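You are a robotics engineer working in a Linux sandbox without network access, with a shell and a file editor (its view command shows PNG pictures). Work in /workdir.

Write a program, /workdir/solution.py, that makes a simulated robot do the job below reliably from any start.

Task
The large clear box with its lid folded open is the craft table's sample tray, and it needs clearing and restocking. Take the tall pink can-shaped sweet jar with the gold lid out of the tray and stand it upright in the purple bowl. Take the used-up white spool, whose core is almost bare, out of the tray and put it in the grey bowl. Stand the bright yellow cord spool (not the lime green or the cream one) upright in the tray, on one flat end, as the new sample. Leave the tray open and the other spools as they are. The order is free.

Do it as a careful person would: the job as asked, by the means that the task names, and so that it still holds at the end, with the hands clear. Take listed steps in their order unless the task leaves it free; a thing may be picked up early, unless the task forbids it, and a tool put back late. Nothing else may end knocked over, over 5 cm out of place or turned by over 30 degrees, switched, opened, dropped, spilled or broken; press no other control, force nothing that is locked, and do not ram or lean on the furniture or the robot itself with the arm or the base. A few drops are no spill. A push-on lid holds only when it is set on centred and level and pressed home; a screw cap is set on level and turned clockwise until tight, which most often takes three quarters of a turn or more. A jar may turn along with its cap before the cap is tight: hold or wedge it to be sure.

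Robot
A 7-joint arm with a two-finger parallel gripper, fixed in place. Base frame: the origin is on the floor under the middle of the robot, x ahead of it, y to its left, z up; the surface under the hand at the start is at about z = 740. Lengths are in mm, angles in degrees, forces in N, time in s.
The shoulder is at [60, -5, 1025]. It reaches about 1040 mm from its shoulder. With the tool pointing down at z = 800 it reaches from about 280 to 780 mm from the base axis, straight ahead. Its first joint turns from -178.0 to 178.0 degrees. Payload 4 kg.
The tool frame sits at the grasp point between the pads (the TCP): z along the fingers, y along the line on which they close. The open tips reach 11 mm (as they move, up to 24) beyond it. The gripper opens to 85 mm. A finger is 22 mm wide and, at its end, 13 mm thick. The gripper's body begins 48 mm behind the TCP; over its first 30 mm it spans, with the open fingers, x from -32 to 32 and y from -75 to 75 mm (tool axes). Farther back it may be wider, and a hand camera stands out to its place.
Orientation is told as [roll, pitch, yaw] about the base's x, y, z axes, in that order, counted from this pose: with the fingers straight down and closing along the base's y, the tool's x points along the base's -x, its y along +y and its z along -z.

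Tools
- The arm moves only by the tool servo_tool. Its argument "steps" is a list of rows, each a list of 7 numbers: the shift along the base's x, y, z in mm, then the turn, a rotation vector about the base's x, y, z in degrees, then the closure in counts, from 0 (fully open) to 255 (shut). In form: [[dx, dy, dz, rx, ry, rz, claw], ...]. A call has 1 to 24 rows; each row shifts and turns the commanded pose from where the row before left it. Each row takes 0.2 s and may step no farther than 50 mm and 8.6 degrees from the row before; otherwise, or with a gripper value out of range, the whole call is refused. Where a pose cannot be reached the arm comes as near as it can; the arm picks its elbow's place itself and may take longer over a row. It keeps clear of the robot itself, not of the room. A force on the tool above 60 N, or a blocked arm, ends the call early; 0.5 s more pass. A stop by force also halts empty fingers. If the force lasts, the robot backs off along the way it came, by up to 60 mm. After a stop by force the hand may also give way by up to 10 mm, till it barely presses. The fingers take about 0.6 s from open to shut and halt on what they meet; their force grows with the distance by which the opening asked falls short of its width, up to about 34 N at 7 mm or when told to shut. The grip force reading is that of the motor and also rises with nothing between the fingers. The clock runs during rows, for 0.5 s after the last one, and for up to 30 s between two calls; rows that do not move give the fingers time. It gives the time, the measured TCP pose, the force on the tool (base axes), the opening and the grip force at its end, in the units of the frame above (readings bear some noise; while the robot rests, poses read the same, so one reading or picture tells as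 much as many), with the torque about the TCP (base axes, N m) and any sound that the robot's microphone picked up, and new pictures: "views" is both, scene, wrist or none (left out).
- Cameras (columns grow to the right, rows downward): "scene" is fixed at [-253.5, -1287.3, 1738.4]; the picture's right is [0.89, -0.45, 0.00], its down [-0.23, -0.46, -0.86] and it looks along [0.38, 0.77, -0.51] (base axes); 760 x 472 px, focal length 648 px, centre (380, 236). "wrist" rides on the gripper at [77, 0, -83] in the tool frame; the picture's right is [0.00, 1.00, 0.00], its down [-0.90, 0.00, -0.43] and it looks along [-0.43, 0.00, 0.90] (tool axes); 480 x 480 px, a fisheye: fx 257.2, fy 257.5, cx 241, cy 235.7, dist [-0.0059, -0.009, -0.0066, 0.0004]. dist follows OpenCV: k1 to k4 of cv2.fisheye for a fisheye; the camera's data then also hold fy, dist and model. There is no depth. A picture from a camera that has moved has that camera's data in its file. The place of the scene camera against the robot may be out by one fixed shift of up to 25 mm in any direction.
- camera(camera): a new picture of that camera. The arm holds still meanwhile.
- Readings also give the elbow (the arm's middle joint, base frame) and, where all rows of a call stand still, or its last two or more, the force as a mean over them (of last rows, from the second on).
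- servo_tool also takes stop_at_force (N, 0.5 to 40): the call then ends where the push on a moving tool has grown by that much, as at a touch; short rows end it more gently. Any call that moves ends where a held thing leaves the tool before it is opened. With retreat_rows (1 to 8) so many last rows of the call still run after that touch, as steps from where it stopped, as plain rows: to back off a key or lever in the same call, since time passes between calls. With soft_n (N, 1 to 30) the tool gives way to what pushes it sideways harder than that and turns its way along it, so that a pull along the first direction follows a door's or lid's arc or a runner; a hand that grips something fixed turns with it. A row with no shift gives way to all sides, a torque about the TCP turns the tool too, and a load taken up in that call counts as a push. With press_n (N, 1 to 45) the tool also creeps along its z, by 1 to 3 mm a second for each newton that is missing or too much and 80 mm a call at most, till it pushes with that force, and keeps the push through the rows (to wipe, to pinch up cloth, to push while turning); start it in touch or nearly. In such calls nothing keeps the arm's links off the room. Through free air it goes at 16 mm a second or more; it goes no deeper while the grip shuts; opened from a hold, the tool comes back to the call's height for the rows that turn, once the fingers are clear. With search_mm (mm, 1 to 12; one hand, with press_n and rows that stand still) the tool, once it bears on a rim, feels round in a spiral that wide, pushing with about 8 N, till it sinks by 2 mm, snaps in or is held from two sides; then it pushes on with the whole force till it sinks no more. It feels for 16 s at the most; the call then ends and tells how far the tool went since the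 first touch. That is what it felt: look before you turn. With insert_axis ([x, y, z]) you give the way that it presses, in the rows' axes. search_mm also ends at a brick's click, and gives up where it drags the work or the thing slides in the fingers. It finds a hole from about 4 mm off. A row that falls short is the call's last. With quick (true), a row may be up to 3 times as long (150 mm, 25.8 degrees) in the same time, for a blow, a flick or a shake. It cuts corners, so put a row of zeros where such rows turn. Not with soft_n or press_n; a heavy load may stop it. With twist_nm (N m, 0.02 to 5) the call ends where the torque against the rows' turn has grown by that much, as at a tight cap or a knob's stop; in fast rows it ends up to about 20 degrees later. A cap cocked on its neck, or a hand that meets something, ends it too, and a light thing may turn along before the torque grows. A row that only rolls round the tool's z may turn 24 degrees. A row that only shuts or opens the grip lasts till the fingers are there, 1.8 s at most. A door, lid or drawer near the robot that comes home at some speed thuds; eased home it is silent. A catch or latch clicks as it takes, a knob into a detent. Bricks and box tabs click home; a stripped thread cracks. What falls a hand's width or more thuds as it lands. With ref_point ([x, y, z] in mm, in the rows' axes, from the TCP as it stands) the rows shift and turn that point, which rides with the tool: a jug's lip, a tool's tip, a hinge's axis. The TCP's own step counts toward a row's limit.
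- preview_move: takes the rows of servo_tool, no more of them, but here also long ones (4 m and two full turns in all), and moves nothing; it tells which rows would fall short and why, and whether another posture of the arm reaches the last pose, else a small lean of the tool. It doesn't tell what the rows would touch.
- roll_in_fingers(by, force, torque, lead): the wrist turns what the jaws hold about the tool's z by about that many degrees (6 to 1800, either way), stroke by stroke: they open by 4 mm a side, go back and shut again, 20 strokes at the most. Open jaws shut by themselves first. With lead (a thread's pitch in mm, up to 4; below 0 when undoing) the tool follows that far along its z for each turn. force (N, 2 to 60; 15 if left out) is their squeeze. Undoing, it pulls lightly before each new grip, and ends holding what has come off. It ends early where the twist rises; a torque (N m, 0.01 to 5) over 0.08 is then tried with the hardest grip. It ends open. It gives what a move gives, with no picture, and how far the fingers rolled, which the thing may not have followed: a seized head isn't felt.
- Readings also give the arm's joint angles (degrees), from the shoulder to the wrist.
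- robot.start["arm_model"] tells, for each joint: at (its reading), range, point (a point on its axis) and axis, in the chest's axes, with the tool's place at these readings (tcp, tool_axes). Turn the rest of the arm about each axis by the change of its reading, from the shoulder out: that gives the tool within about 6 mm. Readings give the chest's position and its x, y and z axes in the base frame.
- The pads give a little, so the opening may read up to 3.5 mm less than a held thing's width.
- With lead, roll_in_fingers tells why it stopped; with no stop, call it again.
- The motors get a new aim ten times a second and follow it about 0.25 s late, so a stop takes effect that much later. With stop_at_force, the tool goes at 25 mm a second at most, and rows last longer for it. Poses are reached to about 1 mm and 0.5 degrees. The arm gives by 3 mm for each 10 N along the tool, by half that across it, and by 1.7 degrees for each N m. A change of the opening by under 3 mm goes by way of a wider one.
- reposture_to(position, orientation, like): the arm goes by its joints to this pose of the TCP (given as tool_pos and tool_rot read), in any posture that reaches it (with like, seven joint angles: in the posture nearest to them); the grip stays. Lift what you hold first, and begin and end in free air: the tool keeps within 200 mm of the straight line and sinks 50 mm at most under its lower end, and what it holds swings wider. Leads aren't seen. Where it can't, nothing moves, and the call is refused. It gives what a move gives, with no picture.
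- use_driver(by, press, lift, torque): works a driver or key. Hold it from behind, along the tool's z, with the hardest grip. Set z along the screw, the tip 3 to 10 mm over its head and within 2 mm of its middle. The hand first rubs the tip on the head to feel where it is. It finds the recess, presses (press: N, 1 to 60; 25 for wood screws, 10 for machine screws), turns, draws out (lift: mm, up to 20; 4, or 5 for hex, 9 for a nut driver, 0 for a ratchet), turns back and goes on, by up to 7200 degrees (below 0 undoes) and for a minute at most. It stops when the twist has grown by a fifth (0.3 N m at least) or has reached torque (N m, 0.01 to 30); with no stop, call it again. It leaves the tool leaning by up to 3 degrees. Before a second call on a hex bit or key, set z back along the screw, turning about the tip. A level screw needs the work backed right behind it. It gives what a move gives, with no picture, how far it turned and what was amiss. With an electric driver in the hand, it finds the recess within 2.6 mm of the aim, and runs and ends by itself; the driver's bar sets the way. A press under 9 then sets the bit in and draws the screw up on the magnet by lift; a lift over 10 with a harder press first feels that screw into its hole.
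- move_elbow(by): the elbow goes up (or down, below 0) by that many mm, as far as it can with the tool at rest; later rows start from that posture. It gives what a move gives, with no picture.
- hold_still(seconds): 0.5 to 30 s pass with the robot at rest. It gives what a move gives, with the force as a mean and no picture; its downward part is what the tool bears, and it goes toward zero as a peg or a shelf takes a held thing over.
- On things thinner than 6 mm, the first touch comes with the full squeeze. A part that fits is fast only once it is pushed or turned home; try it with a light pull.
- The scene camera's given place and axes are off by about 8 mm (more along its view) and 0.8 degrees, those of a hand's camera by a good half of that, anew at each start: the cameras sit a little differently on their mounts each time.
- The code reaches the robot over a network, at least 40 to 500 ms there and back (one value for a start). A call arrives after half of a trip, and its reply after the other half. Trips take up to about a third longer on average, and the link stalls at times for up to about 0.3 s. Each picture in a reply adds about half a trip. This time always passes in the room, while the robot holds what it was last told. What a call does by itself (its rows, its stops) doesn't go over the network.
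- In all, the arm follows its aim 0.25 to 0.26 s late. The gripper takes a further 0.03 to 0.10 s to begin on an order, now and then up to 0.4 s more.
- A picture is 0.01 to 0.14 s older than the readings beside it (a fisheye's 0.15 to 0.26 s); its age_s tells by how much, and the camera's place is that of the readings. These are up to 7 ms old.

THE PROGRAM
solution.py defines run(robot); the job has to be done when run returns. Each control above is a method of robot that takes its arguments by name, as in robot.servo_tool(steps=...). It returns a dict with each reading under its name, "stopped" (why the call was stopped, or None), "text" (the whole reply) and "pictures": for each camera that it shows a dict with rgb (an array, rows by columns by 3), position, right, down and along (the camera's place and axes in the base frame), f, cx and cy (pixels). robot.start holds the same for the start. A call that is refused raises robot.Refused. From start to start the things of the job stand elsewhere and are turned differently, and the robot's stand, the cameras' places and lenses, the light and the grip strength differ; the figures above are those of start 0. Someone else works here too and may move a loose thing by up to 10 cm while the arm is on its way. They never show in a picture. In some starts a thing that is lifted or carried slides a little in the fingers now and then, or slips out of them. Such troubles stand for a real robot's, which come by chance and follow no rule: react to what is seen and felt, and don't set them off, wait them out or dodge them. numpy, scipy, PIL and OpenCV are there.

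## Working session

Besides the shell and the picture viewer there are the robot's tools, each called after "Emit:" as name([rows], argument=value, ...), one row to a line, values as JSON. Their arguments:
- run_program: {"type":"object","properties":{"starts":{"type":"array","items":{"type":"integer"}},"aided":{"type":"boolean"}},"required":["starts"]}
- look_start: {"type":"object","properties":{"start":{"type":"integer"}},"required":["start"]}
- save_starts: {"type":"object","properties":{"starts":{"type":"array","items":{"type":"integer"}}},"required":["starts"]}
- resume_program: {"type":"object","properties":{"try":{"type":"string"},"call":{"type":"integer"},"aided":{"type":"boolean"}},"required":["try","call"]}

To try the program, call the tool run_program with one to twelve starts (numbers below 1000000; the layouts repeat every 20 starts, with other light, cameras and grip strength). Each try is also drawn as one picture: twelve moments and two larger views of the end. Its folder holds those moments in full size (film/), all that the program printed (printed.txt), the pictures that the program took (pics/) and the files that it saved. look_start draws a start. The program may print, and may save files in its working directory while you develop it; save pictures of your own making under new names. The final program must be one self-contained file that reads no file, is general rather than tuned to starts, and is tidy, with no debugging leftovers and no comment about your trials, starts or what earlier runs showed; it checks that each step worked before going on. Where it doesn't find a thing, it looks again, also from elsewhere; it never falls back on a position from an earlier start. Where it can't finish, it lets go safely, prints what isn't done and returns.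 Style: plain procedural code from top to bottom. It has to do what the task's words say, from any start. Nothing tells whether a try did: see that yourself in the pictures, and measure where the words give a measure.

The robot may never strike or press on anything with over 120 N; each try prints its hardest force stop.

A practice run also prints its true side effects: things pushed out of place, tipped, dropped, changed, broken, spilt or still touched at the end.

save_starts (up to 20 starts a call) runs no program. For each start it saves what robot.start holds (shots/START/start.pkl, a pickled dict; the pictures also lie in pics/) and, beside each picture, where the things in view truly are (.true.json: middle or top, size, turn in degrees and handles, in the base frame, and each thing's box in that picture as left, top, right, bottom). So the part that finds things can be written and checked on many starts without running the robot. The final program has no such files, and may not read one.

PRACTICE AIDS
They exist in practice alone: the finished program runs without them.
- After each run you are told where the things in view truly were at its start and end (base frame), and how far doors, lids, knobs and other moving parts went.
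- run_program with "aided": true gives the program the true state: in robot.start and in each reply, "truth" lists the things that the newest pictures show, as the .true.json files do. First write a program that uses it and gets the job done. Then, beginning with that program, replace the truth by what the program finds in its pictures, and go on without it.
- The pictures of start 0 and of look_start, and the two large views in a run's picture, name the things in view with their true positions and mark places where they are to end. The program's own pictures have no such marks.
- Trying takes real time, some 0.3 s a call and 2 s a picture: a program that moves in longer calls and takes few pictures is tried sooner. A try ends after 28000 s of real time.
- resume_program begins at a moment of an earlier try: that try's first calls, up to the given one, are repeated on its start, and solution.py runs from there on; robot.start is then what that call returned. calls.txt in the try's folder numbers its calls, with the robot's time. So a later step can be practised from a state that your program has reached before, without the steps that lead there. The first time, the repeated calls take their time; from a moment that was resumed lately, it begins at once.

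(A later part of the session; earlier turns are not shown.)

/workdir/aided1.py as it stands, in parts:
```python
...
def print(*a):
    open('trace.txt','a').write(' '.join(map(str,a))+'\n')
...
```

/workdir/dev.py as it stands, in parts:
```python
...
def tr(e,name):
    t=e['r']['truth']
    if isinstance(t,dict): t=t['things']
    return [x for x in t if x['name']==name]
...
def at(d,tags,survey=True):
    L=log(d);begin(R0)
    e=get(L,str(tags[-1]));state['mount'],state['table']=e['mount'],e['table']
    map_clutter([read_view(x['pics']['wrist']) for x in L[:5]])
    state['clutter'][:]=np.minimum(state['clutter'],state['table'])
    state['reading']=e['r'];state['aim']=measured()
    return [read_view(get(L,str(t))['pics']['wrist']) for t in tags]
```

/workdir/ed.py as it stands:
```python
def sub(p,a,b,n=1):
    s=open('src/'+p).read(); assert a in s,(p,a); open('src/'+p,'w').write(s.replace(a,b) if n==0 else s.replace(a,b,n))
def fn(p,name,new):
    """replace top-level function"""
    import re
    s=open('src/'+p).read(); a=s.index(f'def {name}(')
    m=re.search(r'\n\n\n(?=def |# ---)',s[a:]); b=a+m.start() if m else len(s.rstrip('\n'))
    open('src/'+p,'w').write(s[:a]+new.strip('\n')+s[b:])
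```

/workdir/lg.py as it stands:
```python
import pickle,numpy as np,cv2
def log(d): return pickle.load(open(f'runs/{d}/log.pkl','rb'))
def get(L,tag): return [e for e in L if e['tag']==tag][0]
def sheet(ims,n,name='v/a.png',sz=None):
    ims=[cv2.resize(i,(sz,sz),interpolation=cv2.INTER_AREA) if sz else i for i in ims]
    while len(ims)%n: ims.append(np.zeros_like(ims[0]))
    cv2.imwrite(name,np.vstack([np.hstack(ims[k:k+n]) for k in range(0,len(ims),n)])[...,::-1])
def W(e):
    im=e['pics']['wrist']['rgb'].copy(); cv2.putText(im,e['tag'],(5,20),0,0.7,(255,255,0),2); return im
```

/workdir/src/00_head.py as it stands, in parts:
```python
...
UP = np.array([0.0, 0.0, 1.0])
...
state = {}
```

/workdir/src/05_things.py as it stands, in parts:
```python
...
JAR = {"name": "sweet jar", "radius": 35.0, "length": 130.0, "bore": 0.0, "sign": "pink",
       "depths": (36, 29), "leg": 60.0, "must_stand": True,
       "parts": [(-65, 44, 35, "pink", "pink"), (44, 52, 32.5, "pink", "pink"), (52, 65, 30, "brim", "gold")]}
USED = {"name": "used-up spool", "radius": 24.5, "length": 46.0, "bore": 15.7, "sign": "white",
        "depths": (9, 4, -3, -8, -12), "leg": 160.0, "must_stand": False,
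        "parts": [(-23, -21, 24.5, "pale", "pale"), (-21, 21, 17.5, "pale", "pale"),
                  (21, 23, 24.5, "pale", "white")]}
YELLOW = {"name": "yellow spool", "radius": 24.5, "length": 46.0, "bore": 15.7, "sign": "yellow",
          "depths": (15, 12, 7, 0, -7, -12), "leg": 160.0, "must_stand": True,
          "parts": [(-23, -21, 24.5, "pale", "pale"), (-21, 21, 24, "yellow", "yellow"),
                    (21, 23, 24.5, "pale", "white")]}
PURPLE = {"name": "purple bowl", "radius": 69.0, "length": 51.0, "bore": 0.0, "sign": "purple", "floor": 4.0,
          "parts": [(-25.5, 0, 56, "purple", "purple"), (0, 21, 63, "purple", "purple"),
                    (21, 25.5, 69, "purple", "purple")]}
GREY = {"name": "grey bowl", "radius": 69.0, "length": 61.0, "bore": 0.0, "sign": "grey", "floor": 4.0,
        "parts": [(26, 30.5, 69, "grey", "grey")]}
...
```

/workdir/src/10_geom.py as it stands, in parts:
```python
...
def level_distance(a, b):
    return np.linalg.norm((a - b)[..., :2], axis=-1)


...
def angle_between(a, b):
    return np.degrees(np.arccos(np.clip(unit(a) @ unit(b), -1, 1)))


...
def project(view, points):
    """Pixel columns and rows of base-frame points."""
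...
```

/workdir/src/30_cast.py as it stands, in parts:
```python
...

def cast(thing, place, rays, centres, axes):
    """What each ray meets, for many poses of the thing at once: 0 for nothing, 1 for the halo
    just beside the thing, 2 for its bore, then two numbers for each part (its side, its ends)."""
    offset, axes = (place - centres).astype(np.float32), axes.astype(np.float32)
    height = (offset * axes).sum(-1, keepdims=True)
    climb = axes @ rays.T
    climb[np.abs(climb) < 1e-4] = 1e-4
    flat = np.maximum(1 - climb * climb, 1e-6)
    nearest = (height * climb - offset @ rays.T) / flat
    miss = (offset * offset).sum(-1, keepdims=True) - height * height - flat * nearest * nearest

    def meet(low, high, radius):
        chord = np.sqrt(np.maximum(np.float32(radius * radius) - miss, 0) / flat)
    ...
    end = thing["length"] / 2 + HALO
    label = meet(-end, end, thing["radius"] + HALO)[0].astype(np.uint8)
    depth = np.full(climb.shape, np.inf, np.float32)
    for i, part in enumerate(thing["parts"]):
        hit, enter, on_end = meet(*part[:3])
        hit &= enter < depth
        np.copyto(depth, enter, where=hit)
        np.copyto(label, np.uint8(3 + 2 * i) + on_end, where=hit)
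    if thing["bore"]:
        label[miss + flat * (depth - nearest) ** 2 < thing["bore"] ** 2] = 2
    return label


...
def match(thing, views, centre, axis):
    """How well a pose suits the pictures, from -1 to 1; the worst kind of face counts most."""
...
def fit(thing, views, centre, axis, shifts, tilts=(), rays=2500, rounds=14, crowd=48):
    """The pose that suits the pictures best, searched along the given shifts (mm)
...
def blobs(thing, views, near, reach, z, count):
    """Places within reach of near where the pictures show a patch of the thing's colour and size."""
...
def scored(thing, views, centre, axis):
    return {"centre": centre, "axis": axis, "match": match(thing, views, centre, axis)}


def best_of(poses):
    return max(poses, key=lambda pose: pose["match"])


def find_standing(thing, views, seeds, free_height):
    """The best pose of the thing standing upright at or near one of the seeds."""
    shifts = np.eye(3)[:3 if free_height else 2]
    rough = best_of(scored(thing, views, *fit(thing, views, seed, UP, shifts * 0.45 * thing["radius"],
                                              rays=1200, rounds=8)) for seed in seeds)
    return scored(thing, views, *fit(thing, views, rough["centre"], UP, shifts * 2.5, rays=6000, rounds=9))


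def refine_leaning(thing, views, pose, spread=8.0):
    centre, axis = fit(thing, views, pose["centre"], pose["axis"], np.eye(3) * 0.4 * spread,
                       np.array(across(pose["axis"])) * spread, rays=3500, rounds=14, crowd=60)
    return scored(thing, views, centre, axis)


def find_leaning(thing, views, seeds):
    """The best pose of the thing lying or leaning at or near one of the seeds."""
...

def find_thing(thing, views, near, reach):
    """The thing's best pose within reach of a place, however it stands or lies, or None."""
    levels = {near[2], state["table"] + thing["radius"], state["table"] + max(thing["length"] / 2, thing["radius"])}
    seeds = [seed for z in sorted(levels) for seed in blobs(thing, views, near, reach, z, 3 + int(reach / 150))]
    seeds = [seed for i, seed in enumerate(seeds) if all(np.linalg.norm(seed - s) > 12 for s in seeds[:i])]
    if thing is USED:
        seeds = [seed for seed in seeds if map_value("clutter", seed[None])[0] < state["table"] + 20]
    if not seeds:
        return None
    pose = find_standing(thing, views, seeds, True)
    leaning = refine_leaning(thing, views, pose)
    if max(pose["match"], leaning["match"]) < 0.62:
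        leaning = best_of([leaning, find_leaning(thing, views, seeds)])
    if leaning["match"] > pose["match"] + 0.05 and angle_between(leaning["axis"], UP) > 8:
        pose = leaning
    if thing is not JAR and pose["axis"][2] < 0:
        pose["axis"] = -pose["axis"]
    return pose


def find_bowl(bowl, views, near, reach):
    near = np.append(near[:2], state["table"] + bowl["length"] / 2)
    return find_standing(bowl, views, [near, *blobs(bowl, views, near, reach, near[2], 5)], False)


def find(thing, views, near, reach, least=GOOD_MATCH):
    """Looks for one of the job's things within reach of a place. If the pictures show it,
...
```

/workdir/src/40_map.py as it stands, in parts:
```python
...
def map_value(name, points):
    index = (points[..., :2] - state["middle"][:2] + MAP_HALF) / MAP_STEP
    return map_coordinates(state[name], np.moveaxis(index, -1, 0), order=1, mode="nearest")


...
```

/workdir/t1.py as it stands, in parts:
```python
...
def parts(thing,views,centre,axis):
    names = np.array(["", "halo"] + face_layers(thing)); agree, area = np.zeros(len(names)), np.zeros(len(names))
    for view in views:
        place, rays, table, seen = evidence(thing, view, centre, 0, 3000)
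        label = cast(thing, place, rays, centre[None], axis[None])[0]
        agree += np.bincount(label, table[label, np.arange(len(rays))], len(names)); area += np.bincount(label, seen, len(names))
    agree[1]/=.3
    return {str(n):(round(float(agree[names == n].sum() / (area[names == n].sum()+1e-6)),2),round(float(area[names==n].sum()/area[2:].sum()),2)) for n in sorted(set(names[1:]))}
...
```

```bash
cd /workdir && cat src/60_move.py src/70_job.py; cat debug_tail.py dev.py t1.py sm.py tt.sh
```

```text
# ---------------------------------------------------------------- moving

def measured():
    reading = state["reading"]
    frame = Rotation.from_euler("xyz", reading["tool_rot"], degrees=True).as_matrix() @ FINGERS_DOWN
    return np.array(reading["tool_pos"], float), frame


def follow(robot, poses, opening, look=False, **options):
    """Takes the tool through the poses. True if it got to the last one.
    With look, it comes to rest there and state["view"] is the new picture."""
    closure = int(round(255 * (1 - opening / WIDEST)))
    rows, (position, frame) = [], state["aim"]
    for to, to_frame in poses + poses[-1:] * look:
        shift, swing = to - position, Rotation.from_matrix(to_frame @ frame.T).as_rotvec(degrees=True)
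        parts = int(max(np.linalg.norm(shift) / 49, np.linalg.norm(swing) / 8.5)) + 1
        rows += [[*(shift / parts).tolist(), *(swing / parts).tolist(), closure]] * parts
        position, frame = to, to_frame
    state["opening"] = opening
    for first in range(0, len(rows), 24):
        shown = look and first + 24 >= len(rows)
        state["reading"] = robot.servo_tool(steps=rows[first:first + 24], views="wrist" if shown else "none", **options)
        if state["reading"]["stopped"]:
            break
    if state["reading"]["stopped"] or np.linalg.norm(measured()[0] - position) > 8:
        state["aim"] = measured()
        return False
    state["aim"] = (position, frame)
    if look:
        state["view"] = read_view(state["reading"]["pictures"]["wrist"])
    return True


def shift(robot, by, opening, step=25.0, **options):
    position, frame = state["aim"]
    return follow(robot, between((position, frame), (position + by, frame), step), opening, **options)


def set_fingers(robot, opening):
    follow(robot, [state["aim"]] * 3, opening)


def holding():
    return state["opening"] == 0 and state["reading"]["finger_gap"] > 20


def reposture(robot, position, frame):
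    """Swings the empty hand to a pose high over the table, with the elbow up."""
    height = state["table"] + 260
    if state["aim"][0][2] < height - 5:
        inward = unit((state["shoulder"] - state["aim"][0]) * [1, 1, 0])
        far = max(level_distance(state["aim"][0], state["shoulder"]) - 700, 0)
        shift(robot, UP * min(70, height - state["aim"][0][2]), state["opening"])
        shift(robot, UP * (height - state["aim"][0][2]) + inward * far, state["opening"], step=40.0)
    position = np.append(position[:2], max(position[2], height))
    roll, pitch, yaw = angles_of(position, frame)
    like = [easy_yaw(position) - 180, 20, 0, 100, 0, 60, yaw - easy_yaw(position)]
    try:
        state["reading"] = robot.reposture_to(position=position.tolist(), like=[float(a) for a in like],
                                              orientation=[float(roll), float(pitch), float(wrap(yaw))])
    except robot.Refused:
        return
    state["aim"] = measured()


def travel(robot, position, frame, opening):
    """Takes the empty hand to a pose and takes a picture there. True if it got there."""
    way = route(state["aim"], (position, frame), WIDEST if opening != state["opening"] else opening)
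    if way and opening > state["opening"]:
        follow(robot, way[:len(way) // 2 + 1], state["opening"])
        way = way[len(way) // 2:]
    if way and follow(robot, way, opening, look=True):
        return True
    reposture(robot, position, frame)
    way = route(state["aim"], (position, frame), opening)
    return bool(way) and follow(robot, way, opening, look=True)


def viewpoint(target, side, height):
    """A pose of the tool from which the camera has a place in clear view, from a little to one side."""
    out = unit((target - state["shoulder"]) * [1, 1, 0])
    far = ramp(level_distance(target, state["shoulder"]), 420, 760)
    frame = hand_frame(easy_yaw(target), 36 * far)
    position = target + side * np.cross(UP, out) - out * (15 + 150 * far)
    position[2] = state["table"] + height
    for _ in range(40):
        if in_reach(position, frame):
            break
        position += out * (10 if far < 0.5 else -10)
    return position, frame


def look_at(robot, target, height=195.0, side=90.0):
    """Two pictures of a place, from left and right."""
    if np.dot(np.cross(UP, target - state["shoulder"]), state["aim"][0] - target) < 0:
        side = -side
    if abs(state["reading"]["joint angles"][2]) > 60:
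        reposture(robot, *viewpoint(target, side, height))
    return [state["view"] for s in (side, -side) if travel(robot, *viewpoint(target, s, height), WIDEST)]
# ---------------------------------------------------------------- the job

def begin(robot):
    model = robot.start["arm_model"]
    shoulder, elbow, wrist, tool = (np.array(p) for p in (*model["point"][1::2], model["tcp"]))
    state.clear()
    state.update(reading=robot.start, opening=WIDEST, mount=np.zeros(6), table=740.0, poses={}, neighbours=[],
                 shoulder=np.array(robot.start["chest position"]) + model["point"][0] * np.array([1, 1, 0]),
                 links=[np.linalg.norm(b - a) for a, b in ((shoulder, elbow), (elbow, wrist), (wrist, tool))])
    state["aim"] = measured()
    state["middle"] = state["shoulder"] + [470, 0, 0]


def sweep(robot, aside=0.0):
    """Pictures of the whole table in front of the robot, from high up and with the hand turned every way."""
    views = []
    for ahead, left, height, yaw, tilt in ((-40, -190, 300, 100, 0), (-50, 0, 340, 180, 8),
                                           (40, 60, 280, 180, 36), (-40, 280, 300, 265, 0)):
        position = np.append(state["middle"][:2] + [ahead, left + aside], state["table"] + height)
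        frame = hand_frame(yaw, tilt)
        if not views:
            reposture(robot, position, frame)
        if follow(robot, between(state["aim"], (position, frame), 45.0), WIDEST, look=True):
            views.append(state["view"])
    return views


def survey(robot):
    """Calibrates the camera, finds everything the job names and maps the rest."""
    poses, middle = state["poses"], state["middle"]
    views = [read_view(robot.start["pictures"]["wrist"])]
    calibrated = False
    for aside in (0.0, -130.0, 130.0):
        new = sweep(robot, aside)
        views += new
        calibrated = calibrated or calibrate(views, middle) > 80
        map_clutter(views)
        for thing in (TRAY, PURPLE, GREY, JAR, USED, YELLOW):
            near, reach = np.append(middle[:2], state["table"] + 1.5 * YELLOW["length"]), 450 if thing is TRAY else 700
            if "tray" in poses and (thing is JAR or thing is USED):
                unmap(TRAY, poses["tray"])
                near, reach = np.append(poses["tray"]["centre"][:2], state["table"] + thing["length"] / 2), 120
            if thing["name"] not in poses:
                find(thing, new, near, reach, FAIR_MATCH)
        if calibrated and len(poses) == 2 * len(JOBS):
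            break
    for thing in (TRAY, PURPLE, GREY, JAR, USED, YELLOW):
        if thing["name"] in poses:
            unmap(thing, poses[thing["name"]])


def pose_of(thing):
    return state["poses"][thing["name"]]


def study(robot, thing):
    """Finds a thing from close by: first where it was last seen, then from higher up, then anywhere.
    Returns the pictures in which it was found, or None."""
    for stage in ("close", "high", "all", "all"):
        if stage != "close":
            near = pose_of(thing)["centre"]
            views = look_at(robot, near, 330.0, 150.0) if stage == "high" else sweep(robot)
            if not (views and find(thing, views, near, 400 if stage == "high" else 800, FAIR_MATCH)):
                continue
        for _ in range(3):
            near = pose_of(thing)["centre"]
            views = look_at(robot, near)
            if len(views) < 2 or not find(thing, views, near, 170):
                break
            if level_distance(pose_of(thing)["centre"], near) < 70:
                return views
    return None


def look_around(views, thing):
    """Brings up to date the poses of the job's other things that stand near this one.
    Those that the pictures should show but do not are marked as doubtful."""
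    hidden = [hide(view, thing, pose_of(thing)) for view in views]
    for other in (TRAY, PURPLE, GREY, JAR, USED, YELLOW):
        was = state["poses"].get(other["name"])
        if other is not thing and was and level_distance(was["centre"], pose_of(thing)["centre"]) < 200:
            if not find(other, hidden, was["centre"], 130):
                was["match"] = 0.0


def has_moved(thing):
    """How far the newest picture shows the thing from where it was (infinite if it is not near there).
    Its pose is brought up to date."""
    views, was = [state["view"]], pose_of(thing)
    now = scored(thing, views, *fit(thing, views, was["centre"], was["axis"], np.eye(3)[:2] * 4, rays=6000, rounds=10))
    if now["match"] < GOOD_MATCH - 0.1:
        return np.inf
    state["poses"][thing["name"]] = now
    return level_distance(now["centre"], was["centre"])


def pick(robot, thing, goal, blocked):
    """Grips the thing where it was just seen. Returns how it sits in the tool's axes, or None.
    A pose on the way to which the fingers met something is added to blocked."""
    pose = pose_of(thing)
    grasp = plan_grasp(thing, pose, blocked, pose_of(goal)["centre"])
    if not grasp:
        return None
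    (position, frame), opening = grasp["pose"], opening_for(thing)
    top = thing_points(thing, pose["centre"], pose["axis"])[:, 2].max()
    hover = np.append(position[:2], top + TRAVEL_GAP - (hand_points(opening) @ frame.T)[:, 2].min())
    if not travel(robot, hover, frame, opening) or has_moved(thing) > 7:
        return None
    position = position + pose_of(thing)["centre"] - pose["centre"]
    above = (np.append(position[:2], hover[2] - 8), frame)
    if not follow(robot, [above] + between(above, (position, frame), 5.0), opening, look=True, stop_at_force=5):
        blocked.append((position, frame))
    elif has_moved(thing) < 7:
        set_fingers(robot, 0)
        widths, gap = [2 * part[2] for part in thing["parts"]], state["reading"]["finger_gap"]
        if min(widths) - 5 < gap < max(widths) + 4:
            position, frame = measured()
            centre = frame.T @ (pose_of(thing)["centre"] - position) * [1, 0, 1]
            return {"thing": thing, "centre": centre, "axis": unit(frame.T @ grasp["axis"] * [1, 0, 1]),
                    "first_centre": centre, "first_gap": gap}
        set_fingers(robot, opening)
    shift(robot, UP * (hover[2] - state["aim"][0][2]), opening)
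    return None


def held_pose(load):
    position, frame = measured()
    return {"centre": position + frame @ load["centre"], "axis": frame @ load["axis"]}


def check_load(load):
    """Brings up to date how the load sits in the fingers, where the newest picture shows it has slid."""
    thing, views, (position, frame) = load["thing"], [state["view"]], measured()
    was = scored(thing, views, **held_pose(load))
    fits = [scored(thing, views, *fit(thing, views, was["centre"] - drop * UP, was["axis"],
                                      frame.T[[0, 2]] * 5, frame[:, 1] * 6, rays=1800, rounds=12))
            for drop in np.arange(0, thing["length"] / 2, 20)]
    now = best_of([was] + [pose for pose in fits if pose["centre"][2] < was["centre"][2] + 8])
    if now["match"] > max(GOOD_MATCH, was["match"] + 0.12):
        load.update(centre=frame.T @ (now["centre"] - position), axis=frame.T @ now["axis"])


def hangs_loose(load):
    """Whether the load has slid so far that the fingers only hold its end."""
    return (np.linalg.norm(load["centre"] - load["first_centre"]) > 28
            or state["reading"]["finger_gap"] < load["first_gap"] - 6)


def carry(robot, load, way):
    """Goes along the way for one leg, or only lifts if it begins with a lift, and checks the load.
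    True if the hand got there with the load."""
    start = state["aim"][0]
    gone = np.array([level_distance(position, start) for position, _ in way])
    lift = [pose for pose, far in zip(way, gone) if far < 0.01]
    if lift and lift[-1][0][2] > start[2] + 12:
        way = lift
    elif gone[-1] > load["thing"]["leg"] + 15:
        way = way[:np.searchsorted(gone, load["thing"]["leg"])]
    arrived = follow(robot, way, 0, look=True) and holding()
    # A spool falls out before it has slid by the room kept under it; the jar can hang much lower.
    if arrived and load["thing"] is JAR:
        check_load(load)
    state["poses"][load["thing"]["name"]] = held_pose(load)
    return arrived


def is_over(plan):
    position, frame = plan["rest"]
    return level_distance(position, state["aim"][0]) < 5 and np.allclose(frame, state["aim"][1], atol=0.03)


def set_down_frames(load):
    """The ways to hold the tool for setting the load down, apart from its yaw, the best first."""
    frame = state["aim"][1]
    if not load["thing"]["must_stand"]:
        return [turn(frame[:, 1], lean) @ frame for lean in (0, 15, -15, 30, -30)]
    axis = frame @ load["axis"]
    return [frame if angle_between(axis, UP) < 4 else setting_upright(axis) @ frame]


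def lower_and_release(robot, load, rest, rim=40.0):
    """Lowers the load until it touches and lets go. If it meets something as high above the floor
    as the rim, or nothing at all, the hand goes back up with it."""
    thing, start = load["thing"], state["aim"][0]
    touched = not shift(robot, rest - 25 * UP - start, 0, step=5.0, stop_at_force=3)
    state["poses"][thing["name"]] = held_pose(load)
    if holding() and touched and measured()[0][2] < rest[2] + rim - 7:
        set_fingers(robot, opening_for(thing))
    elif holding():
        carry(robot, load, between(state["aim"], (start, state["aim"][1]), 25.0))


def spots_in(goal):
    """Places on the goal's floor, the best first."""
    pose = pose_of(goal)
    middle = np.append(pose["centre"][:2], state["table"] + goal["floor"])
    return [middle + aside * heading(pose["yaw"] + 90) for aside in (0, 35, -35)] if goal is TRAY else [middle]


def goal_is_there(load, goal, reach=130):
    """Whether the newest picture shows the goal near where it was last seen, or the hand hides that place."""
    view, centre = hide(state["view"], load["thing"], held_pose(load)), pose_of(goal)["centre"]
    rim = centre + UP * goal["length"] / 2 + 62 * np.array([heading(way) for way in range(0, 360, 10)])
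    return bool(find(goal, [view], centre, reach)) or from_above(view, "seen", rim).mean() < 0.3


def place(robot, load, goal):
    """Carries the load to the goal, checks that the goal is still under it, and sets it down there.
    The hand may still hold the load afterwards."""
    goal_seen, setbacks = False, 0
    for _ in range(40):
        plan = holding() and setbacks < 4 and plan_set_down(
            load, spots_in(goal), goal["length"] - goal["floor"] + CARRY_GAP, set_down_frames(load))
        if not plan:
            return
        if is_over(plan) and goal_seen:
            lower_and_release(robot, load, plan["rest"][0], min(goal["length"] - goal["floor"], 40.0))
            setbacks += 1
        elif not carry(robot, load, plan["way"]) or (hangs_loose(load) and not is_over(plan)):
            return
        if holding() and level_distance(held_pose(load)["centre"], pose_of(goal)["centre"]) < 170:
            goal_seen = goal_is_there(load, goal)
            if is_over(plan) and not goal_seen:
                setbacks += 1
                higher = between(state["aim"], (state["aim"][0] + 80 * UP, state["aim"][1]), 25.0)
                if not (carry(robot, load, higher) and goal_is_there(load, goal, 200)):
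                    pose_of(goal)["match"] = 0.0
                    return


def put_aside(robot, load):
    """Sets the load down right where it is or on the bare table: standing if the hand can do that,
    else turned so that it is easier to stand up next time. The hand may still hold it afterwards."""
    below = np.append(held_pose(load)["centre"][:2], state["table"])
    spots = [below] + free_spots(load["thing"], below)
    for stand, spot in itertools.product((True, False), spots):
        for _ in range(12):
            frames = set_down_frames(load) if stand else [state["aim"][1]]
            plan = holding() and plan_set_down(load, [spot], CARRY_GAP, frames, 0.0 if stand else 0.1)
            if plan and is_over(plan):
                lower_and_release(robot, load, plan["rest"][0])
                break
            if not (plan and carry(robot, load, plan["way"])):
                break


def let_go(robot):
    """Lowers what the hand still holds onto whatever is under it, and opens."""
    if holding():
        shift(robot, UP * (state["table"] - state["aim"][0][2]), 0, step=5.0, stop_at_force=3)
        set_fingers(robot, min(WIDEST, state["reading"]["finger_gap"] + 14))


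def is_in(thing, goal):
    """Whether the thing, as last seen, rests on the goal's floor, and stands upright if it has to."""
    pose, target = pose_of(thing), pose_of(goal)
    lowest = thing_points(thing, pose["centre"], pose["axis"])[:, 2].min()
    if goal is TRAY:
        inside = box_distance(tray_axes(pose["centre"], target), TRAY["half"]) < -0.7 * thing["radius"]
    else:
        inside = level_distance(pose["centre"], target["centre"]) < goal["radius"] - thing["radius"]
    stands = angle_between(pose["axis"], UP) < 8 or not thing["must_stand"]
    return inside and stands and lowest < state["table"] + 18


def move_into(robot, thing, goal):
    """Gets one thing to its goal. True once the pictures show it there."""
    blocked = []
    for tries_left in range(8, -1, -1):
        if pose_of(goal)["match"] < GOOD_MATCH + 0.1 and not study(robot, goal):
            return False
        views = study(robot, thing)
        if not views:
            return False
        look_around(views, thing)
        if is_in(thing, goal):
            if pose_of(goal)["match"] >= GOOD_MATCH:
                return True
        elif tries_left:
            if thing is YELLOW and pose_of(thing)["centre"][2] > state["table"] + YELLOW["length"]:
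                state["neighbours"] = list(find_neighbours(views, pose_of(thing)))
            load = pick(robot, thing, goal, blocked)
            if load:
                place(robot, load, goal)
            if holding():
                put_aside(robot, load)
                let_go(robot)
    return False


def run(robot):
    begin(robot)
    survey(robot)
    left = {}
    # The earlier steps are looked at once more at the end, in case later work has upset them.
    for thing, goal in JOBS + JOBS[:-1]:
        left.pop(thing["name"], None)
        missing = [part["name"] for part in (thing, goal) if part["name"] not in state["poses"]]
        if missing:
            left[thing["name"]] = f"the {' and the '.join(missing)} could not be found"
        elif not move_into(robot, thing, goal):
            left[thing["name"]] = f"the {thing['name']} is not in the {goal['name']} as asked"
    shift(robot, UP * max(state["table"] + 220 - state["aim"][0][2], 0), state["opening"])
    print("Not done: " + "; ".join(left.values()) + "." if left else "Done: the tray is cleared and restocked.")


# ======== development only ========
import pickle, time, traceback
_LOG = []
_T = {}
def _say(*a):
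    open('trace.txt', 'a').write(' '.join(map(str, a)) + '\n')
def _short(x):
    if isinstance(x, dict):
        if 'rgb' in x: return 'view'
        if 'parts' in x or 'half' in x: return x['name'].split()[0]
        return '{' + ' '.join(f'{_short(v)}' for k, v in x.items() if k not in ('way', 'thing', 'total', 'first_centre', 'first_gap')) + '}'
    if isinstance(x, np.ndarray):
        if x.shape == (3, 3) and np.abs(x).max() <= 1.01: return 'rpy' + str(np.round(Rotation.from_matrix(x @ FINGERS_DOWN).as_euler('xyz', degrees=True)).astype(int).tolist())
        return 'UP' if x.shape == (3,) and (x == UP).all() else str((np.round(x, 2) if np.abs(x).max(initial=0) <= 1 else np.round(x).astype(int)).tolist()).replace(' ', '')
    if isinstance(x, (list, tuple)): return '(' + ','.join(_short(v) for v in x[:8]) + ')'
    if isinstance(x, (float, np.floating)): return f'{x:.2f}'
    return '' if isinstance(x, _Proxy) else str(x)
def _wrap(name):
    f = globals()[name]
    def g(*a, **k):
        t = time.process_time(); r = f(*a, **k)
        extra = ''
        if name == 'calibrate': extra = _short(state['mount']) + _short(state['table'])
        if name == 'check_load': extra = _short(a[0])
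        if name == 'check_load':
            if _T.get('load') == extra: return r
            _T['load'] = extra
        if name == 'plan_set_down':
            if _T.get('plan') == _short(r): return r
            _T['plan'] = _short(r)
        if name == 'hangs_loose' and not r: return r
        _say(f'  {name}', ' '.join(_short(x) for x in a if isinstance(x, dict) and 'name' in x), '->', _short(r), extra, f'[{time.process_time() - t:.0f}s]' if time.process_time() - t > 4 else '')
        return r
    globals()[name] = g
for _n in _WRAP if '_WRAP' in globals() else ('calibrate', 'find', 'hangs_loose', 'has_moved', 'plan_grasp', 'plan_set_down', 'pick', 'put_aside', 'check_load', 'find_neighbours', 'is_in', 'free_spots', 'move_into', 'restore'):
    if _n in globals(): _wrap(_n)
class _Proxy:
    def __init__(s, robot): s._r = robot; s.start = robot.start; s.Refused = robot.Refused; s.n = 0; s._note('start', {}, robot.start)
    def _note(s, name, k, r):
        tt = ''
        tr = r.get('truth') or []
        if isinstance(tr, dict): tr = tr['things']
        seen = set()
        for t in tr:
            n = t['name']
            if n not in ('sealed fruit drop jar', 'used-up cord spool', 'cord spool', 'kit bowl', 'slop bowl', 'card box') or n in seen: continue
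            seen.add(n)
            now = (t['centre'], t.get('tilt'))
            if n not in _T or np.linalg.norm(np.subtract(_T[n][0], now[0])) > 1.5 or abs(_T[n][1] - now[1]) > 3:
                tt += f" |{n.replace('sealed fruit drop ', '').split()[0]} {','.join(str(round(x)) for x in t['centre'])} t{t.get('tilt')}"
                _T[n] = now
        if r.get('pictures'): _LOG.append(dict(tag=str(s.n), r={a: b for a, b in r.items() if a != 'pictures'}, pics=r['pictures'], mount=np.array(state.get('mount', np.zeros(6))), table=state.get('table', 740.)))
        _say(f"#{s.n}{'P' if r.get('pictures') else ''}", '' if name == 'servo_tool' else name[:5], ','.join(str(round(x)) for x in r['tool_pos']), ','.join(str(round(x)) for x in r['tool_rot']), f"g{round(r['finger_gap'])}", str(r['stopped'] or '').replace('stopped in ', 'STOP ')[:34], r.get('sound') or '', tt if s.n else '')
    def __getattr__(s, name):
        def f(**k):
            try: r = getattr(s._r, name)(**k)
            except s.Refused as e:
                s.n += 1; _say(s.n, name, 'REFUSED', e); raise
            s.n += 1; s._note(name, k, r); return r
        return f
_run = run
def run(robot):
    try: (_TEST if '_TEST' in globals() else _run)(_Proxy(robot))
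    except Exception:
        _say(traceback.format_exc()); raise
    finally: pickle.dump(_LOG, open('log.pkl', 'wb'))
import glob,pickle,numpy as np,cv2
from lg import *
for f in sorted(glob.glob('/workdir/src/*.py')): exec(compile(open(f).read(),f,'exec'),globals())
def tr(e,name):
    t=e['r']['truth']
    if isinstance(t,dict): t=t['things']
    return [x for x in t if x['name']==name]
RUNS=['003_start0']+[f'004_start{i}' for i in range(1,11)]
def usecal(d):
    state['mount'],state['table']=pickle.load(open(f'/workdir/v/cal_{d}.pkl','rb'))
def plane(v,c,u,w,half,res=0.25,tick=10):
    t=np.arange(-half,half,res);a,b=np.meshgrid(t,t)
    im=from_above(v,'rgb',np.array(c,float)+a[...,None]*u+b[...,None]*w).copy()
    for k in np.arange(-(half//tick)*tick,half,tick):
        i=int((k+half)/res); col=(255,0,0) if k==0 else (0,255,0)
        im[i,::6]=col; im[::6,i]=col
    return im
class R0: start=pickle.load(open('/workdir/shots/0/start.pkl','rb'))
begin(R0)
def show(d,tags,n=4,sz=None):
    L=log(d);sheet([W(get(L,str(t))) for t in tags],n,sz=sz)
def at(d,tags,survey=True):
    L=log(d);begin(R0)
    e=get(L,str(tags[-1]));state['mount'],state['table']=e['mount'],e['table']
    map_clutter([read_view(x['pics']['wrist']) for x in L[:5]])
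    state['clutter'][:]=np.minimum(state['clutter'],state['table'])
    state['reading']=e['r'];state['aim']=measured()
    return [read_view(get(L,str(t))['pics']['wrist']) for t in tags]
from dev import *
np.set_printoptions(precision=2,suppress=True)
def parts(thing,views,centre,axis):
    names = np.array(["", "halo"] + face_layers(thing)); agree, area = np.zeros(len(names)), np.zeros(len(names))
    for view in views:
        place, rays, table, seen = evidence(thing, view, centre, 0, 3000)
        label = cast(thing, place, rays, centre[None], axis[None])[0]
        agree += np.bincount(label, table[label, np.arange(len(rays))], len(names)); area += np.bincount(label, seen, len(names))
    agree[1]/=.3
    return {str(n):(round(float(agree[names == n].sum() / (area[names == n].sum()+1e-6)),2),round(float(area[names==n].sum()/area[2:].sum()),2)) for n in sorted(set(names[1:]))}
if __name__=='__main__':
  for tags in ([56,57],[60,61],[63,64,65,66]):
    V=at('006_start0',tags); c=np.array([400,-107,765.])
    s=blobs(YELLOW,V,c,170,765,4);print(s)
    p=find_standing(YELLOW,V,[c],True);print(p,parts(YELLOW,V,p['centre'],UP))
  V=at('006_start0',[32,33]);print(parts(YELLOW,V,np.array([882,165,809.]),UP))
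  V=at('006_start0',[57,56,33]);o=[]
  for v in V:
    c,r=project(v,np.array([[400,-107,765.] if v is not V[2] else [882,165,809]]));c,r=int(c[0]),int(r[0])
    for im in (v['rgb'],(np.dstack([v['yellow'],v['white'],0*v['white']])*255).astype(np.uint8)): o.append(cv2.resize(im[r-45:r+45,c-45:c+45],(300,300),interpolation=0))
  sheet(o,6)
import sys,glob,re,os
for d in sorted(glob.glob(f'runs/{sys.argv[1]}*'),key=lambda d:int(d.split('start')[1])):
    T=open(d+'/trace.txt').read().splitlines()
    calls=[l for l in T if l.startswith('#')]
    ev=[];n='#0'
    for l in T:
        if l.startswith('#'):
            n=l.split()[0]
            if 'the held' in l: ev.append(n+' SLIP')
            elif 'STOP' in l and 'the force on the too' not in l: ev.append(n+l[l.index('STOP')-1:][:40])
        elif re.search(r'-> (None|False|inf)',l) and not re.match(r'\s+(is_in|check_load|restore)',l): ev.append(n+' '+' '.join(l.split()[:2]))
        elif 'REFUSED' in l or 'Error' in l or 'put_aside' in l: ev.append(n+' '+l.strip()[:80])
    print(os.path.basename(d),len(calls),open(d+'/printed.txt').read().strip()[-60:] if os.path.exists(d+'/printed.txt') else '','|','; '.join(ev)[:500])
#!/bin/bash
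# tt.sh run-folder : trace
cat runs/$1/trace.txt | cut -c1-${2:-230}
```

```bash
cd /workdir && cat > t9.py <<'E'
from t1 import *
V=at('008_start10',[50,51]); o=[]
c=np.array([442,-163,767.])
for tags in ([50,51],[54,55],[58,59]):
    V=at('008_start10',tags)
    print(tags, match(USED,V,c,UP), parts(USED,V,c,UP))
    p=find_standing(USED,V,[c],True);print('  ',p,parts(USED,V,p['centre'],UP))
    p=find_thing(USED,V,c,170);print('  ',p,parts(USED,V,p['centre'],p['axis']))
    print('  seeds',blobs(USED,V,c,170,767,4))
    for v in V:
        cc,r=project(v,c[None]);cc,r=int(cc[0]),int(r[0])
        if 80<cc<400 and 80<r<400:
          for im in (v['rgb'],(np.dstack([v['white'],v['pale'],v['grey']])*255).astype(np.uint8)): o.append(cv2.resize(im[r-80:r+80,cc-80:cc+80],(320,320),interpolation=0))
sheet(o,4)
E
python3 t9.py
```

```text
[50, 51] 0.7949030101285122 {'bore': (0.9, 0.31), 'halo': (0.72, 0.55), 'pale': (1.0, 0.24), 'white': (0.85, 0.45)}
   {'centre': array([ 441.08, -163.51,  768.23]), 'axis': array([0., 0., 1.]), 'match': np.float64(0.8591491326198202)} {'bore': (0.92, 0.31), 'halo': (0.8, 0.55), 'pale': (1.0, 0.24), 'white': (0.93, 0.44)}
   {'centre': array([ 432.89, -159.6 ,  806.55]), 'axis': array([-0.44,  0.23,  0.87]), 'match': np.float64(0.6839393733027987)} {'bore': (0.99, 0.18), 'halo': (0.52, 0.62), 'pale': (1.0, 0.55), 'white': (-0.63, 0.27)}
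  seeds [[ 586. -199.  767.]
 [ 379. -109.  767.]
 [ 487. -184.  767.]
 [ 427. -151.  767.]]
[54, 55] 0.8637366571216439 {'bore': (0.94, 0.31), 'halo': (0.83, 0.55), 'pale': (0.99, 0.24), 'white': (0.85, 0.45)}
   {'centre': array([ 441.29, -163.08,  768.37]), 'axis': array([0., 0., 1.]), 'match': np.float64(0.9115597746109866)} {'bore': (0.94, 0.31), 'halo': (0.89, 0.55), 'pale': (0.99, 0.24), 'white': (0.89, 0.45)}
   {'centre': array([ 426.33, -161.54,  847.2 ]), 'axis': array([-0.7 ,  0.29,  0.66]), 'match': np.float64(0.6827693272034002)} {'bore': (0.61, 0.07), 'halo': (0.6, 0.85), 'pale': (0.93, 0.84), 'white': (-0.45, 0.1)}
  seeds [[ 586. -199.  767.]
 [ 397.  -91.  767.]
 [ 427. -154.  767.]
 [ 493. -181.  767.]]
[58, 59] 0.7621387603661016 {'bore': (0.9, 0.31), 'halo': (0.67, 0.55), 'pale': (1.0, 0.24), 'white': (0.83, 0.45)}
   {'centre': array([ 440.97, -163.28,  768.64]), 'axis': array([0., 0., 1.]), 'match': np.float64(0.8372305651121147)} {'bore': (0.93, 0.31), 'halo': (0.77, 0.55), 'pale': (1.0, 0.24), 'white': (0.92, 0.45)}
   {'centre': array([ 441.07, -163.27,  768.58]), 'axis': array([0., 0., 1.]), 'match': np.float64(0.8354180916406853)} {'bore': (0.93, 0.31), 'halo': (0.77, 0.56), 'pale': (1.0, 0.24), 'white': (0.92, 0.45)}
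  seeds [[ 586. -196.  767.]
 [ 379. -109.  767.]
 [ 490. -178.  767.]
 [ 424. -154.  767.]]
```

View /workdir/v/a.png

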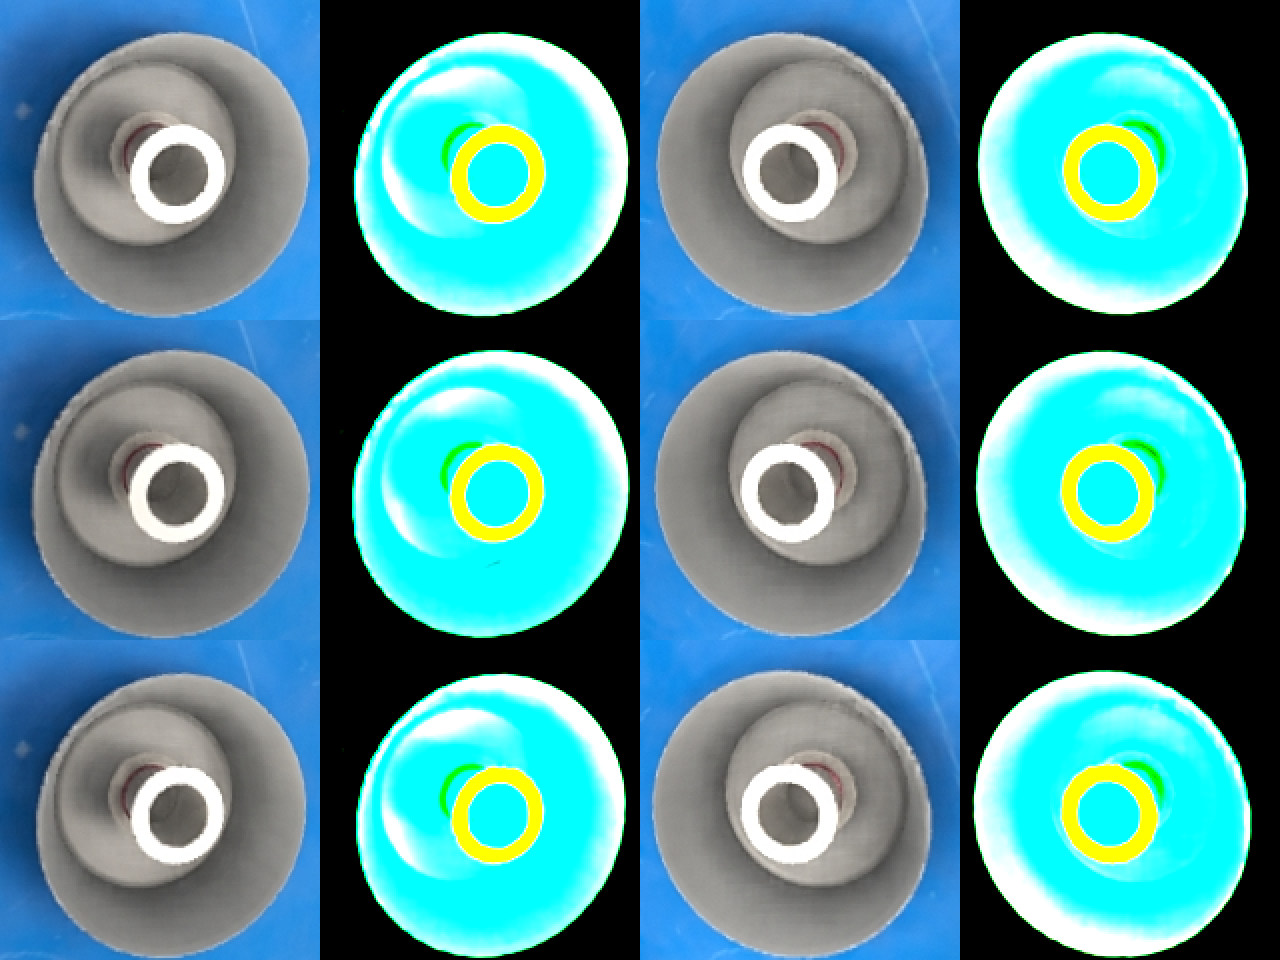

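```bash
cd /workdir && nproc && python3 - <<'E'
from ed import *
sub('30_cast.py','''    offset, axes = (place - centres).astype(np.float32), axes.astype(np.float32)
''','''    if thing["bore"]:
        axes = upper_end(axes)
    offset, axes = (place - centres).astype(np.float32), axes.astype(np.float32)
''')
sub('30_cast.py','''def cast(thing, place, rays, centres, axes):''','''def upper_end(axes):
    """A spool's two ends are alike, so its axis is taken to point to the higher one."""
    return np.where(axes[..., 2:] < 0, -axes, axes)


def cast(thing, place, rays, centres, axes):''')
fn('30_cast.py','find_standing','''def find_standing(thing, views, seeds):
    """The best pose of the thing standing upright at or near one of the seeds."""
    level = np.eye(3)[:2]
    rough = best_of(scored(thing, views, *fit(thing, views, seed, UP, level * 0.45 * thing["radius"],
                                              rays=1200, rounds=8)) for seed in seeds)
    shifts = level if "floor" in thing else np.eye(3)
    return scored(thing, views, *fit(thing, views, rough["centre"], UP, shifts * 2.5, rays=6000, rounds=9))
''')
fn('30_cast.py','find_thing','''def find_thing(thing, views, near, reach):
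    """The thing's best pose within reach of a place, however it stands or lies, or None."""
    levels = {near[2], state["table"] + thing["radius"], state["table"] + max(thing["length"] / 2, thing["radius"])}
    # The used spool shows its colour at its top, the others all over.
    above = UP * thing["length"] / 2 * (thing is USED)
    seeds = [near] + [seed - above for z in sorted(levels)
                      for seed in blobs(thing, views, near, reach, z + above[2], 3 + int(reach / 150))]
    seeds = [seed for i, seed in enumerate(seeds) if all(np.linalg.norm(seed - s) > 12 for s in seeds[:i])]
    if thing is USED:
        seeds = [seed for seed in seeds if map_value("clutter", seed[None])[0] < state["table"] + 20]
    if not seeds:
        return None
    pose = find_standing(thing, views, seeds)
    free = refine_leaning(thing, views, pose)
    if max(pose["match"], free["match"]) < 0.62:
        free = best_of([free, find_leaning(thing, views, seeds)])
    if thing["bore"]:
        free["axis"] = upper_end(free["axis"])
    if angle_between(free["axis"], UP) < 8:
        return best_of([pose, find_standing(thing, views, [free["centre"]])])
    return free if free["match"] > pose["match"] + 0.05 else pose
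''')
sub('30_cast.py','near[2], 5)], False)','near[2], 5)])')
E
cat > reg.py <<'E'
import os; os.environ['OMP_NUM_THREADS']='1'; os.environ['OPENBLAS_NUM_THREADS']='1'
from dev import *
import sys, multiprocessing as mp
cv2.setNumThreads(1)
NM={'sealed fruit drop jar':JAR,'used-up cord spool':USED,'cord spool':YELLOW,'kit bowl':PURPLE,'slop bowl':GREY}
def one(d):
    L=log(d); out=[]; rng=np.random.default_rng(1)
    for a,b in zip(L[5:],L[6:]):
        pa,pb=(np.array(e['r']['tool_pos']) for e in (a,b))
        if a['r']['finger_gap']<80 or b['r']['finger_gap']<80 or abs(pa[2]-pb[2])>3 or not 170<np.linalg.norm(pa-pb)<190: continue
        V=at(d,[int(a['tag']),int(b['tag'])])
        for n,th in NM.items():
            if len(sys.argv)>2 and n.split()[0] not in sys.argv[2].split(','): continue
            try: t=tr(b,n)
            except KeyError: continue
            if not t: continue
            c=np.array(t[0]['centre'],float)
            if level_distance(c,(pa+pb)/2)>(220 if c[0]>700 else 130): continue
            near=c+np.append(rng.uniform(-50,50,2),0)
            p=find(th,V,near,170,-2)
            e=p['centre']-c; lean=angle_between(p['axis'],UP)
            out.append((np.linalg.norm(e[:2])>4 or abs(e[2])>6 or abs(lean-t[0]['tilt'])>8 or p['match']<.6,f"{d} #{b['tag']} {n.split()[0]} {c.round()} t{t[0]['tilt']} err {e.round(1)} lean {lean:.0f} m {p['match']:.2f}",n,p['match'],e))
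    return out
if __name__=='__main__':
    ds=[os.path.basename(d) for p in sys.argv[1].split(',') for d in sorted(glob.glob(f'runs/{p}*')) if os.path.exists(d+'/log.pkl')]
    R=sum(mp.Pool(min(8,os.cpu_count())).map(one,ds,1),[])
    for r in R:
        if r[0]: print(r[1])
    for n in NM:
        x=[r for r in R if r[2]==n]
        if x: print(n,len(x),'bad',sum(r[0] for r in x),'median match %.2f'%np.median([r[3] for r in x]),'med abs err',np.median(np.abs([r[4] for r in x]),0).round(1))
E
time python3 reg.py 006,007,008
```

```text
2
007_start1 #7 used-up [320. -33. 765.] t0 err [109.1  46.2  27.8] lean 84 m 0.43
007_start10 #7 used-up [320.  67. 765.] t0 err [109.4  51.   25.3] lean 87 m 0.75
007_start10 #27 used-up [308. 392. 765.] t0 err [-115.1 -139.6    9.7] lean 47 m 0.70
007_start10 #35 used-up [308. 392. 765.] t0 err [-115.  -140.5    8.8] lean 47 m 0.72
007_start10 #51 used-up [309. 392. 765.] t0 err [-115.8 -140.2    9.6] lean 48 m 0.72
007_start10 #91 used-up [309. 392. 765.] t0 err [-114.9 -143.2   11.9] lean 47 m 0.73
007_start10 #109 sealed [363. 428. 807.] t0 err [ 7.  -8.2 15. ] lean 0 m 0.60
007_start10 #111 sealed [363. 428. 807.] t0 err [ 2.3 -3.4  7.5] lean 0 m 0.64
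007_start10 #111 used-up [310. 391. 765.] t0 err [135.9 -12.3  19.3] lean 82 m 0.69
007_start10 #117 sealed [365. 428. 807.] t0 err [ 3.9 -7.  10.4] lean 0 m 0.61
007_start10 #117 used-up [311. 391. 765.] t0 err [ 5.8 -4.7 28.4] lean 70 m 0.72
007_start10 #123 sealed [364. 428. 807.] t0 err [ 5.3 -7.7 12.8] lean 0 m 0.60
007_start10 #132 sealed [361. 429. 807.] t0 err [ 5.2 -6.2 11.3] lean 0 m 0.63
007_start10 #132 used-up [320. 385. 765.] t0 err [ 1.8 -3.2  7.8] lean 90 m 0.67
007_start10 #134 sealed [361. 429. 807.] t0 err [ 2.  -4.1  6.9] lean 0 m 0.66
007_start10 #134 used-up [320. 385. 765.] t0 err [ 8.  -2.6 28.1] lean 71 m 0.66
007_start10 #138 sealed [361. 429. 807.] t0 err [ 6.7 -8.2 13.2] lean 0 m 0.62
007_start10 #138 used-up [320. 385. 765.] t0 err [ 2.1 -3.3  7.7] lean 90 m 0.69
007_start10 #140 sealed [361. 429. 807.] t0 err [ 3.2 -4.   7.6] lean 0 m 0.64
007_start10 #140 used-up [320. 385. 765.] t0 err [125.4  -5.4  18.1] lean 82 m 0.69
007_start10 #166 used-up [320. 385. 765.] t0 err [-126.8 -128.4   15. ] lean 32 m 0.69
007_start2 #17 used-up [320.  17. 765.] t0 err [109.3  49.   25.1] lean 89 m 0.75
007_start2 #26 used-up [349.   6. 770.] t15 err [ -46.6 -146.5   81.2] lean 85 m 0.89
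007_start2 #29 used-up [349.   6. 770.] t15 err [ 7.7 -1.4 17.9] lean 90 m 0.74
007_start2 #32 used-up [349.   6. 770.] t15 err [-0.1 -3.5 23.5] lean 76 m 0.73
007_start2 #35 used-up [349.   6. 770.] t15 err [ 3.5 -1.2  2.6] lean 14 m 0.52
007_start2 #38 sealed [297.  79. 792.] t74 err [-2.6 -0.1 -8.3] lean 71 m 0.84
007_start2 #38 used-up [349.   6. 770.] t15 err [ 3.3 -1.   1.9] lean 15 m 0.50
007_start2 #41 used-up [349.   6. 770.] t15 err [ 3.4 -1.4  1.9] lean 14 m 0.50
007_start2 #74 used-up [347.  11. 765.] t0 err [ -52.3 -187.2   53.2] lean 89 m 0.84
007_start3 #7 used-up [320.  17. 765.] t0 err [108.2  49.6  28.6] lean 89 m 0.77
007_start4 #7 used-up [320.  17. 765.] t0 err [108.6  50.9  25.7] lean 89 m 0.78
007_start5 #7 used-up [320.  17. 765.] t0 err [108.6  50.1  29.6] lean 89 m 0.77
008_start10 #7 used-up [320.  67. 765.] t0 err [108.4  50.5  23.9] lean 89 m 0.74
008_start10 #39 used-up [ 327. -234.  763.] t0 err [-1.8 -1.1  2.6] lean 89 m 0.69
008_start10 #51 used-up [ 442. -163.  767.] t0 err [-15.4  25.7  34.2] lean 79 m 0.62
008_start10 #59 used-up [ 442. -163.  767.] t0 err [-0.2 24.4 40.9] lean 85 m 0.65
008_start2 #7 used-up [320.  17. 765.] t0 err [108.3  50.3  26.9] lean 89 m 0.76
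008_start3 #7 used-up [320.  17. 765.] t0 err [106.9  50.6  26.6] lean 89 m 0.78
sealed fruit drop jar 47 bad 9 median match 0.79 med abs err [0.9 1.5 3.6]
used-up cord spool 75 bad 30 median match 0.78 med abs err [1.  1.  2.2]
cord spool 73 bad 0 median match 0.86 med abs err [0.9 0.9 1.5]
kit bowl 10 bad 0 median match 0.77 med abs err [0.6 1.1 2.7]
slop bowl 15 bad 0 median match 0.88 med abs err [0.8 0.7 2.3]
real	7m12.958s
user	13m27.753s
sys	0m13.606s
```

```bash
cd /workdir && cat > t9.py <<'E'
from t1 import *
o=[]
for d,tags,c in (('008_start10',[38,39],[327,-234,763.]),('008_start10',[50,51],[442,-163,767.]),('007_start2',[28,29],[349,6,770.]),('007_start10',[131,132],[320,385,765.]),('007_start10',[26,27],[308,392,765.]),('007_start2',[73,74],[347,11,765.])):
    c=np.array(c);V=at(d,tags)
    p=find_standing(USED,V,[c]);print(d,tags,p,parts(USED,V,p['centre'],UP))
    for v in V:
        cc,r=project(v,c[None]);cc,r=int(cc[0]),int(r[0])
        for im in (v['rgb'],(np.dstack([v['white'],v['pale'],v['seen']*.3])*255).astype(np.uint8)): o.append(cv2.resize(cv2.getRectSubPix(im,(100,100),(cc,r)),(200,200),interpolation=0))
sheet(o,8)
E
python3 t9.py
```

```text
008_start10 [38, 39] {'centre': array([ 325.68, -234.28,  763.69]), 'axis': array([0., 0., 1.]), 'match': np.float64(0.8741477900874652)} {'bore': (0.96, 0.28), 'halo': (0.99, 0.54), 'pale': (0.96, 0.33), 'white': (0.82, 0.4)}
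008_start10 [50, 51] {'centre': array([ 441.03, -163.58,  768.25]), 'axis': array([0., 0., 1.]), 'match': np.float64(0.8598279627231915)} {'bore': (0.92, 0.31), 'halo': (0.81, 0.55), 'pale': (1.0, 0.24), 'white': (0.93, 0.44)}
007_start2 [28, 29] {'centre': array([351.31,  -0.27, 771.56]), 'axis': array([0., 0., 1.]), 'match': np.float64(0.3052926242997802)} {'bore': (0.77, 0.32), 'halo': (0.94, 0.57), 'pale': (0.05, 0.23), 'white': (0.5, 0.46)}
007_start10 [131, 132] {'centre': array([319.5 , 384.23, 767.27]), 'axis': array([0., 0., 1.]), 'match': np.float64(0.7525670173962179)} {'bore': (0.94, 0.3), 'halo': (0.85, 0.56), 'pale': (0.85, 0.28), 'white': (0.68, 0.43)}
007_start10 [26, 27] {'centre': array([308.66, 391.3 , 767.15]), 'axis': array([0., 0., 1.]), 'match': np.float64(0.7938835201617953)} {'bore': (0.96, 0.32), 'halo': (0.86, 0.56), 'pale': (0.77, 0.23), 'white': (0.75, 0.45)}
007_start2 [73, 74] {'centre': array([345.89,   9.42, 766.51]), 'axis': array([0., 0., 1.]), 'match': np.float64(0.8450002560270098)} {'bore': (0.95, 0.32), 'halo': (0.82, 0.56), 'pale': (0.98, 0.22), 'white': (0.8, 0.46)}
```

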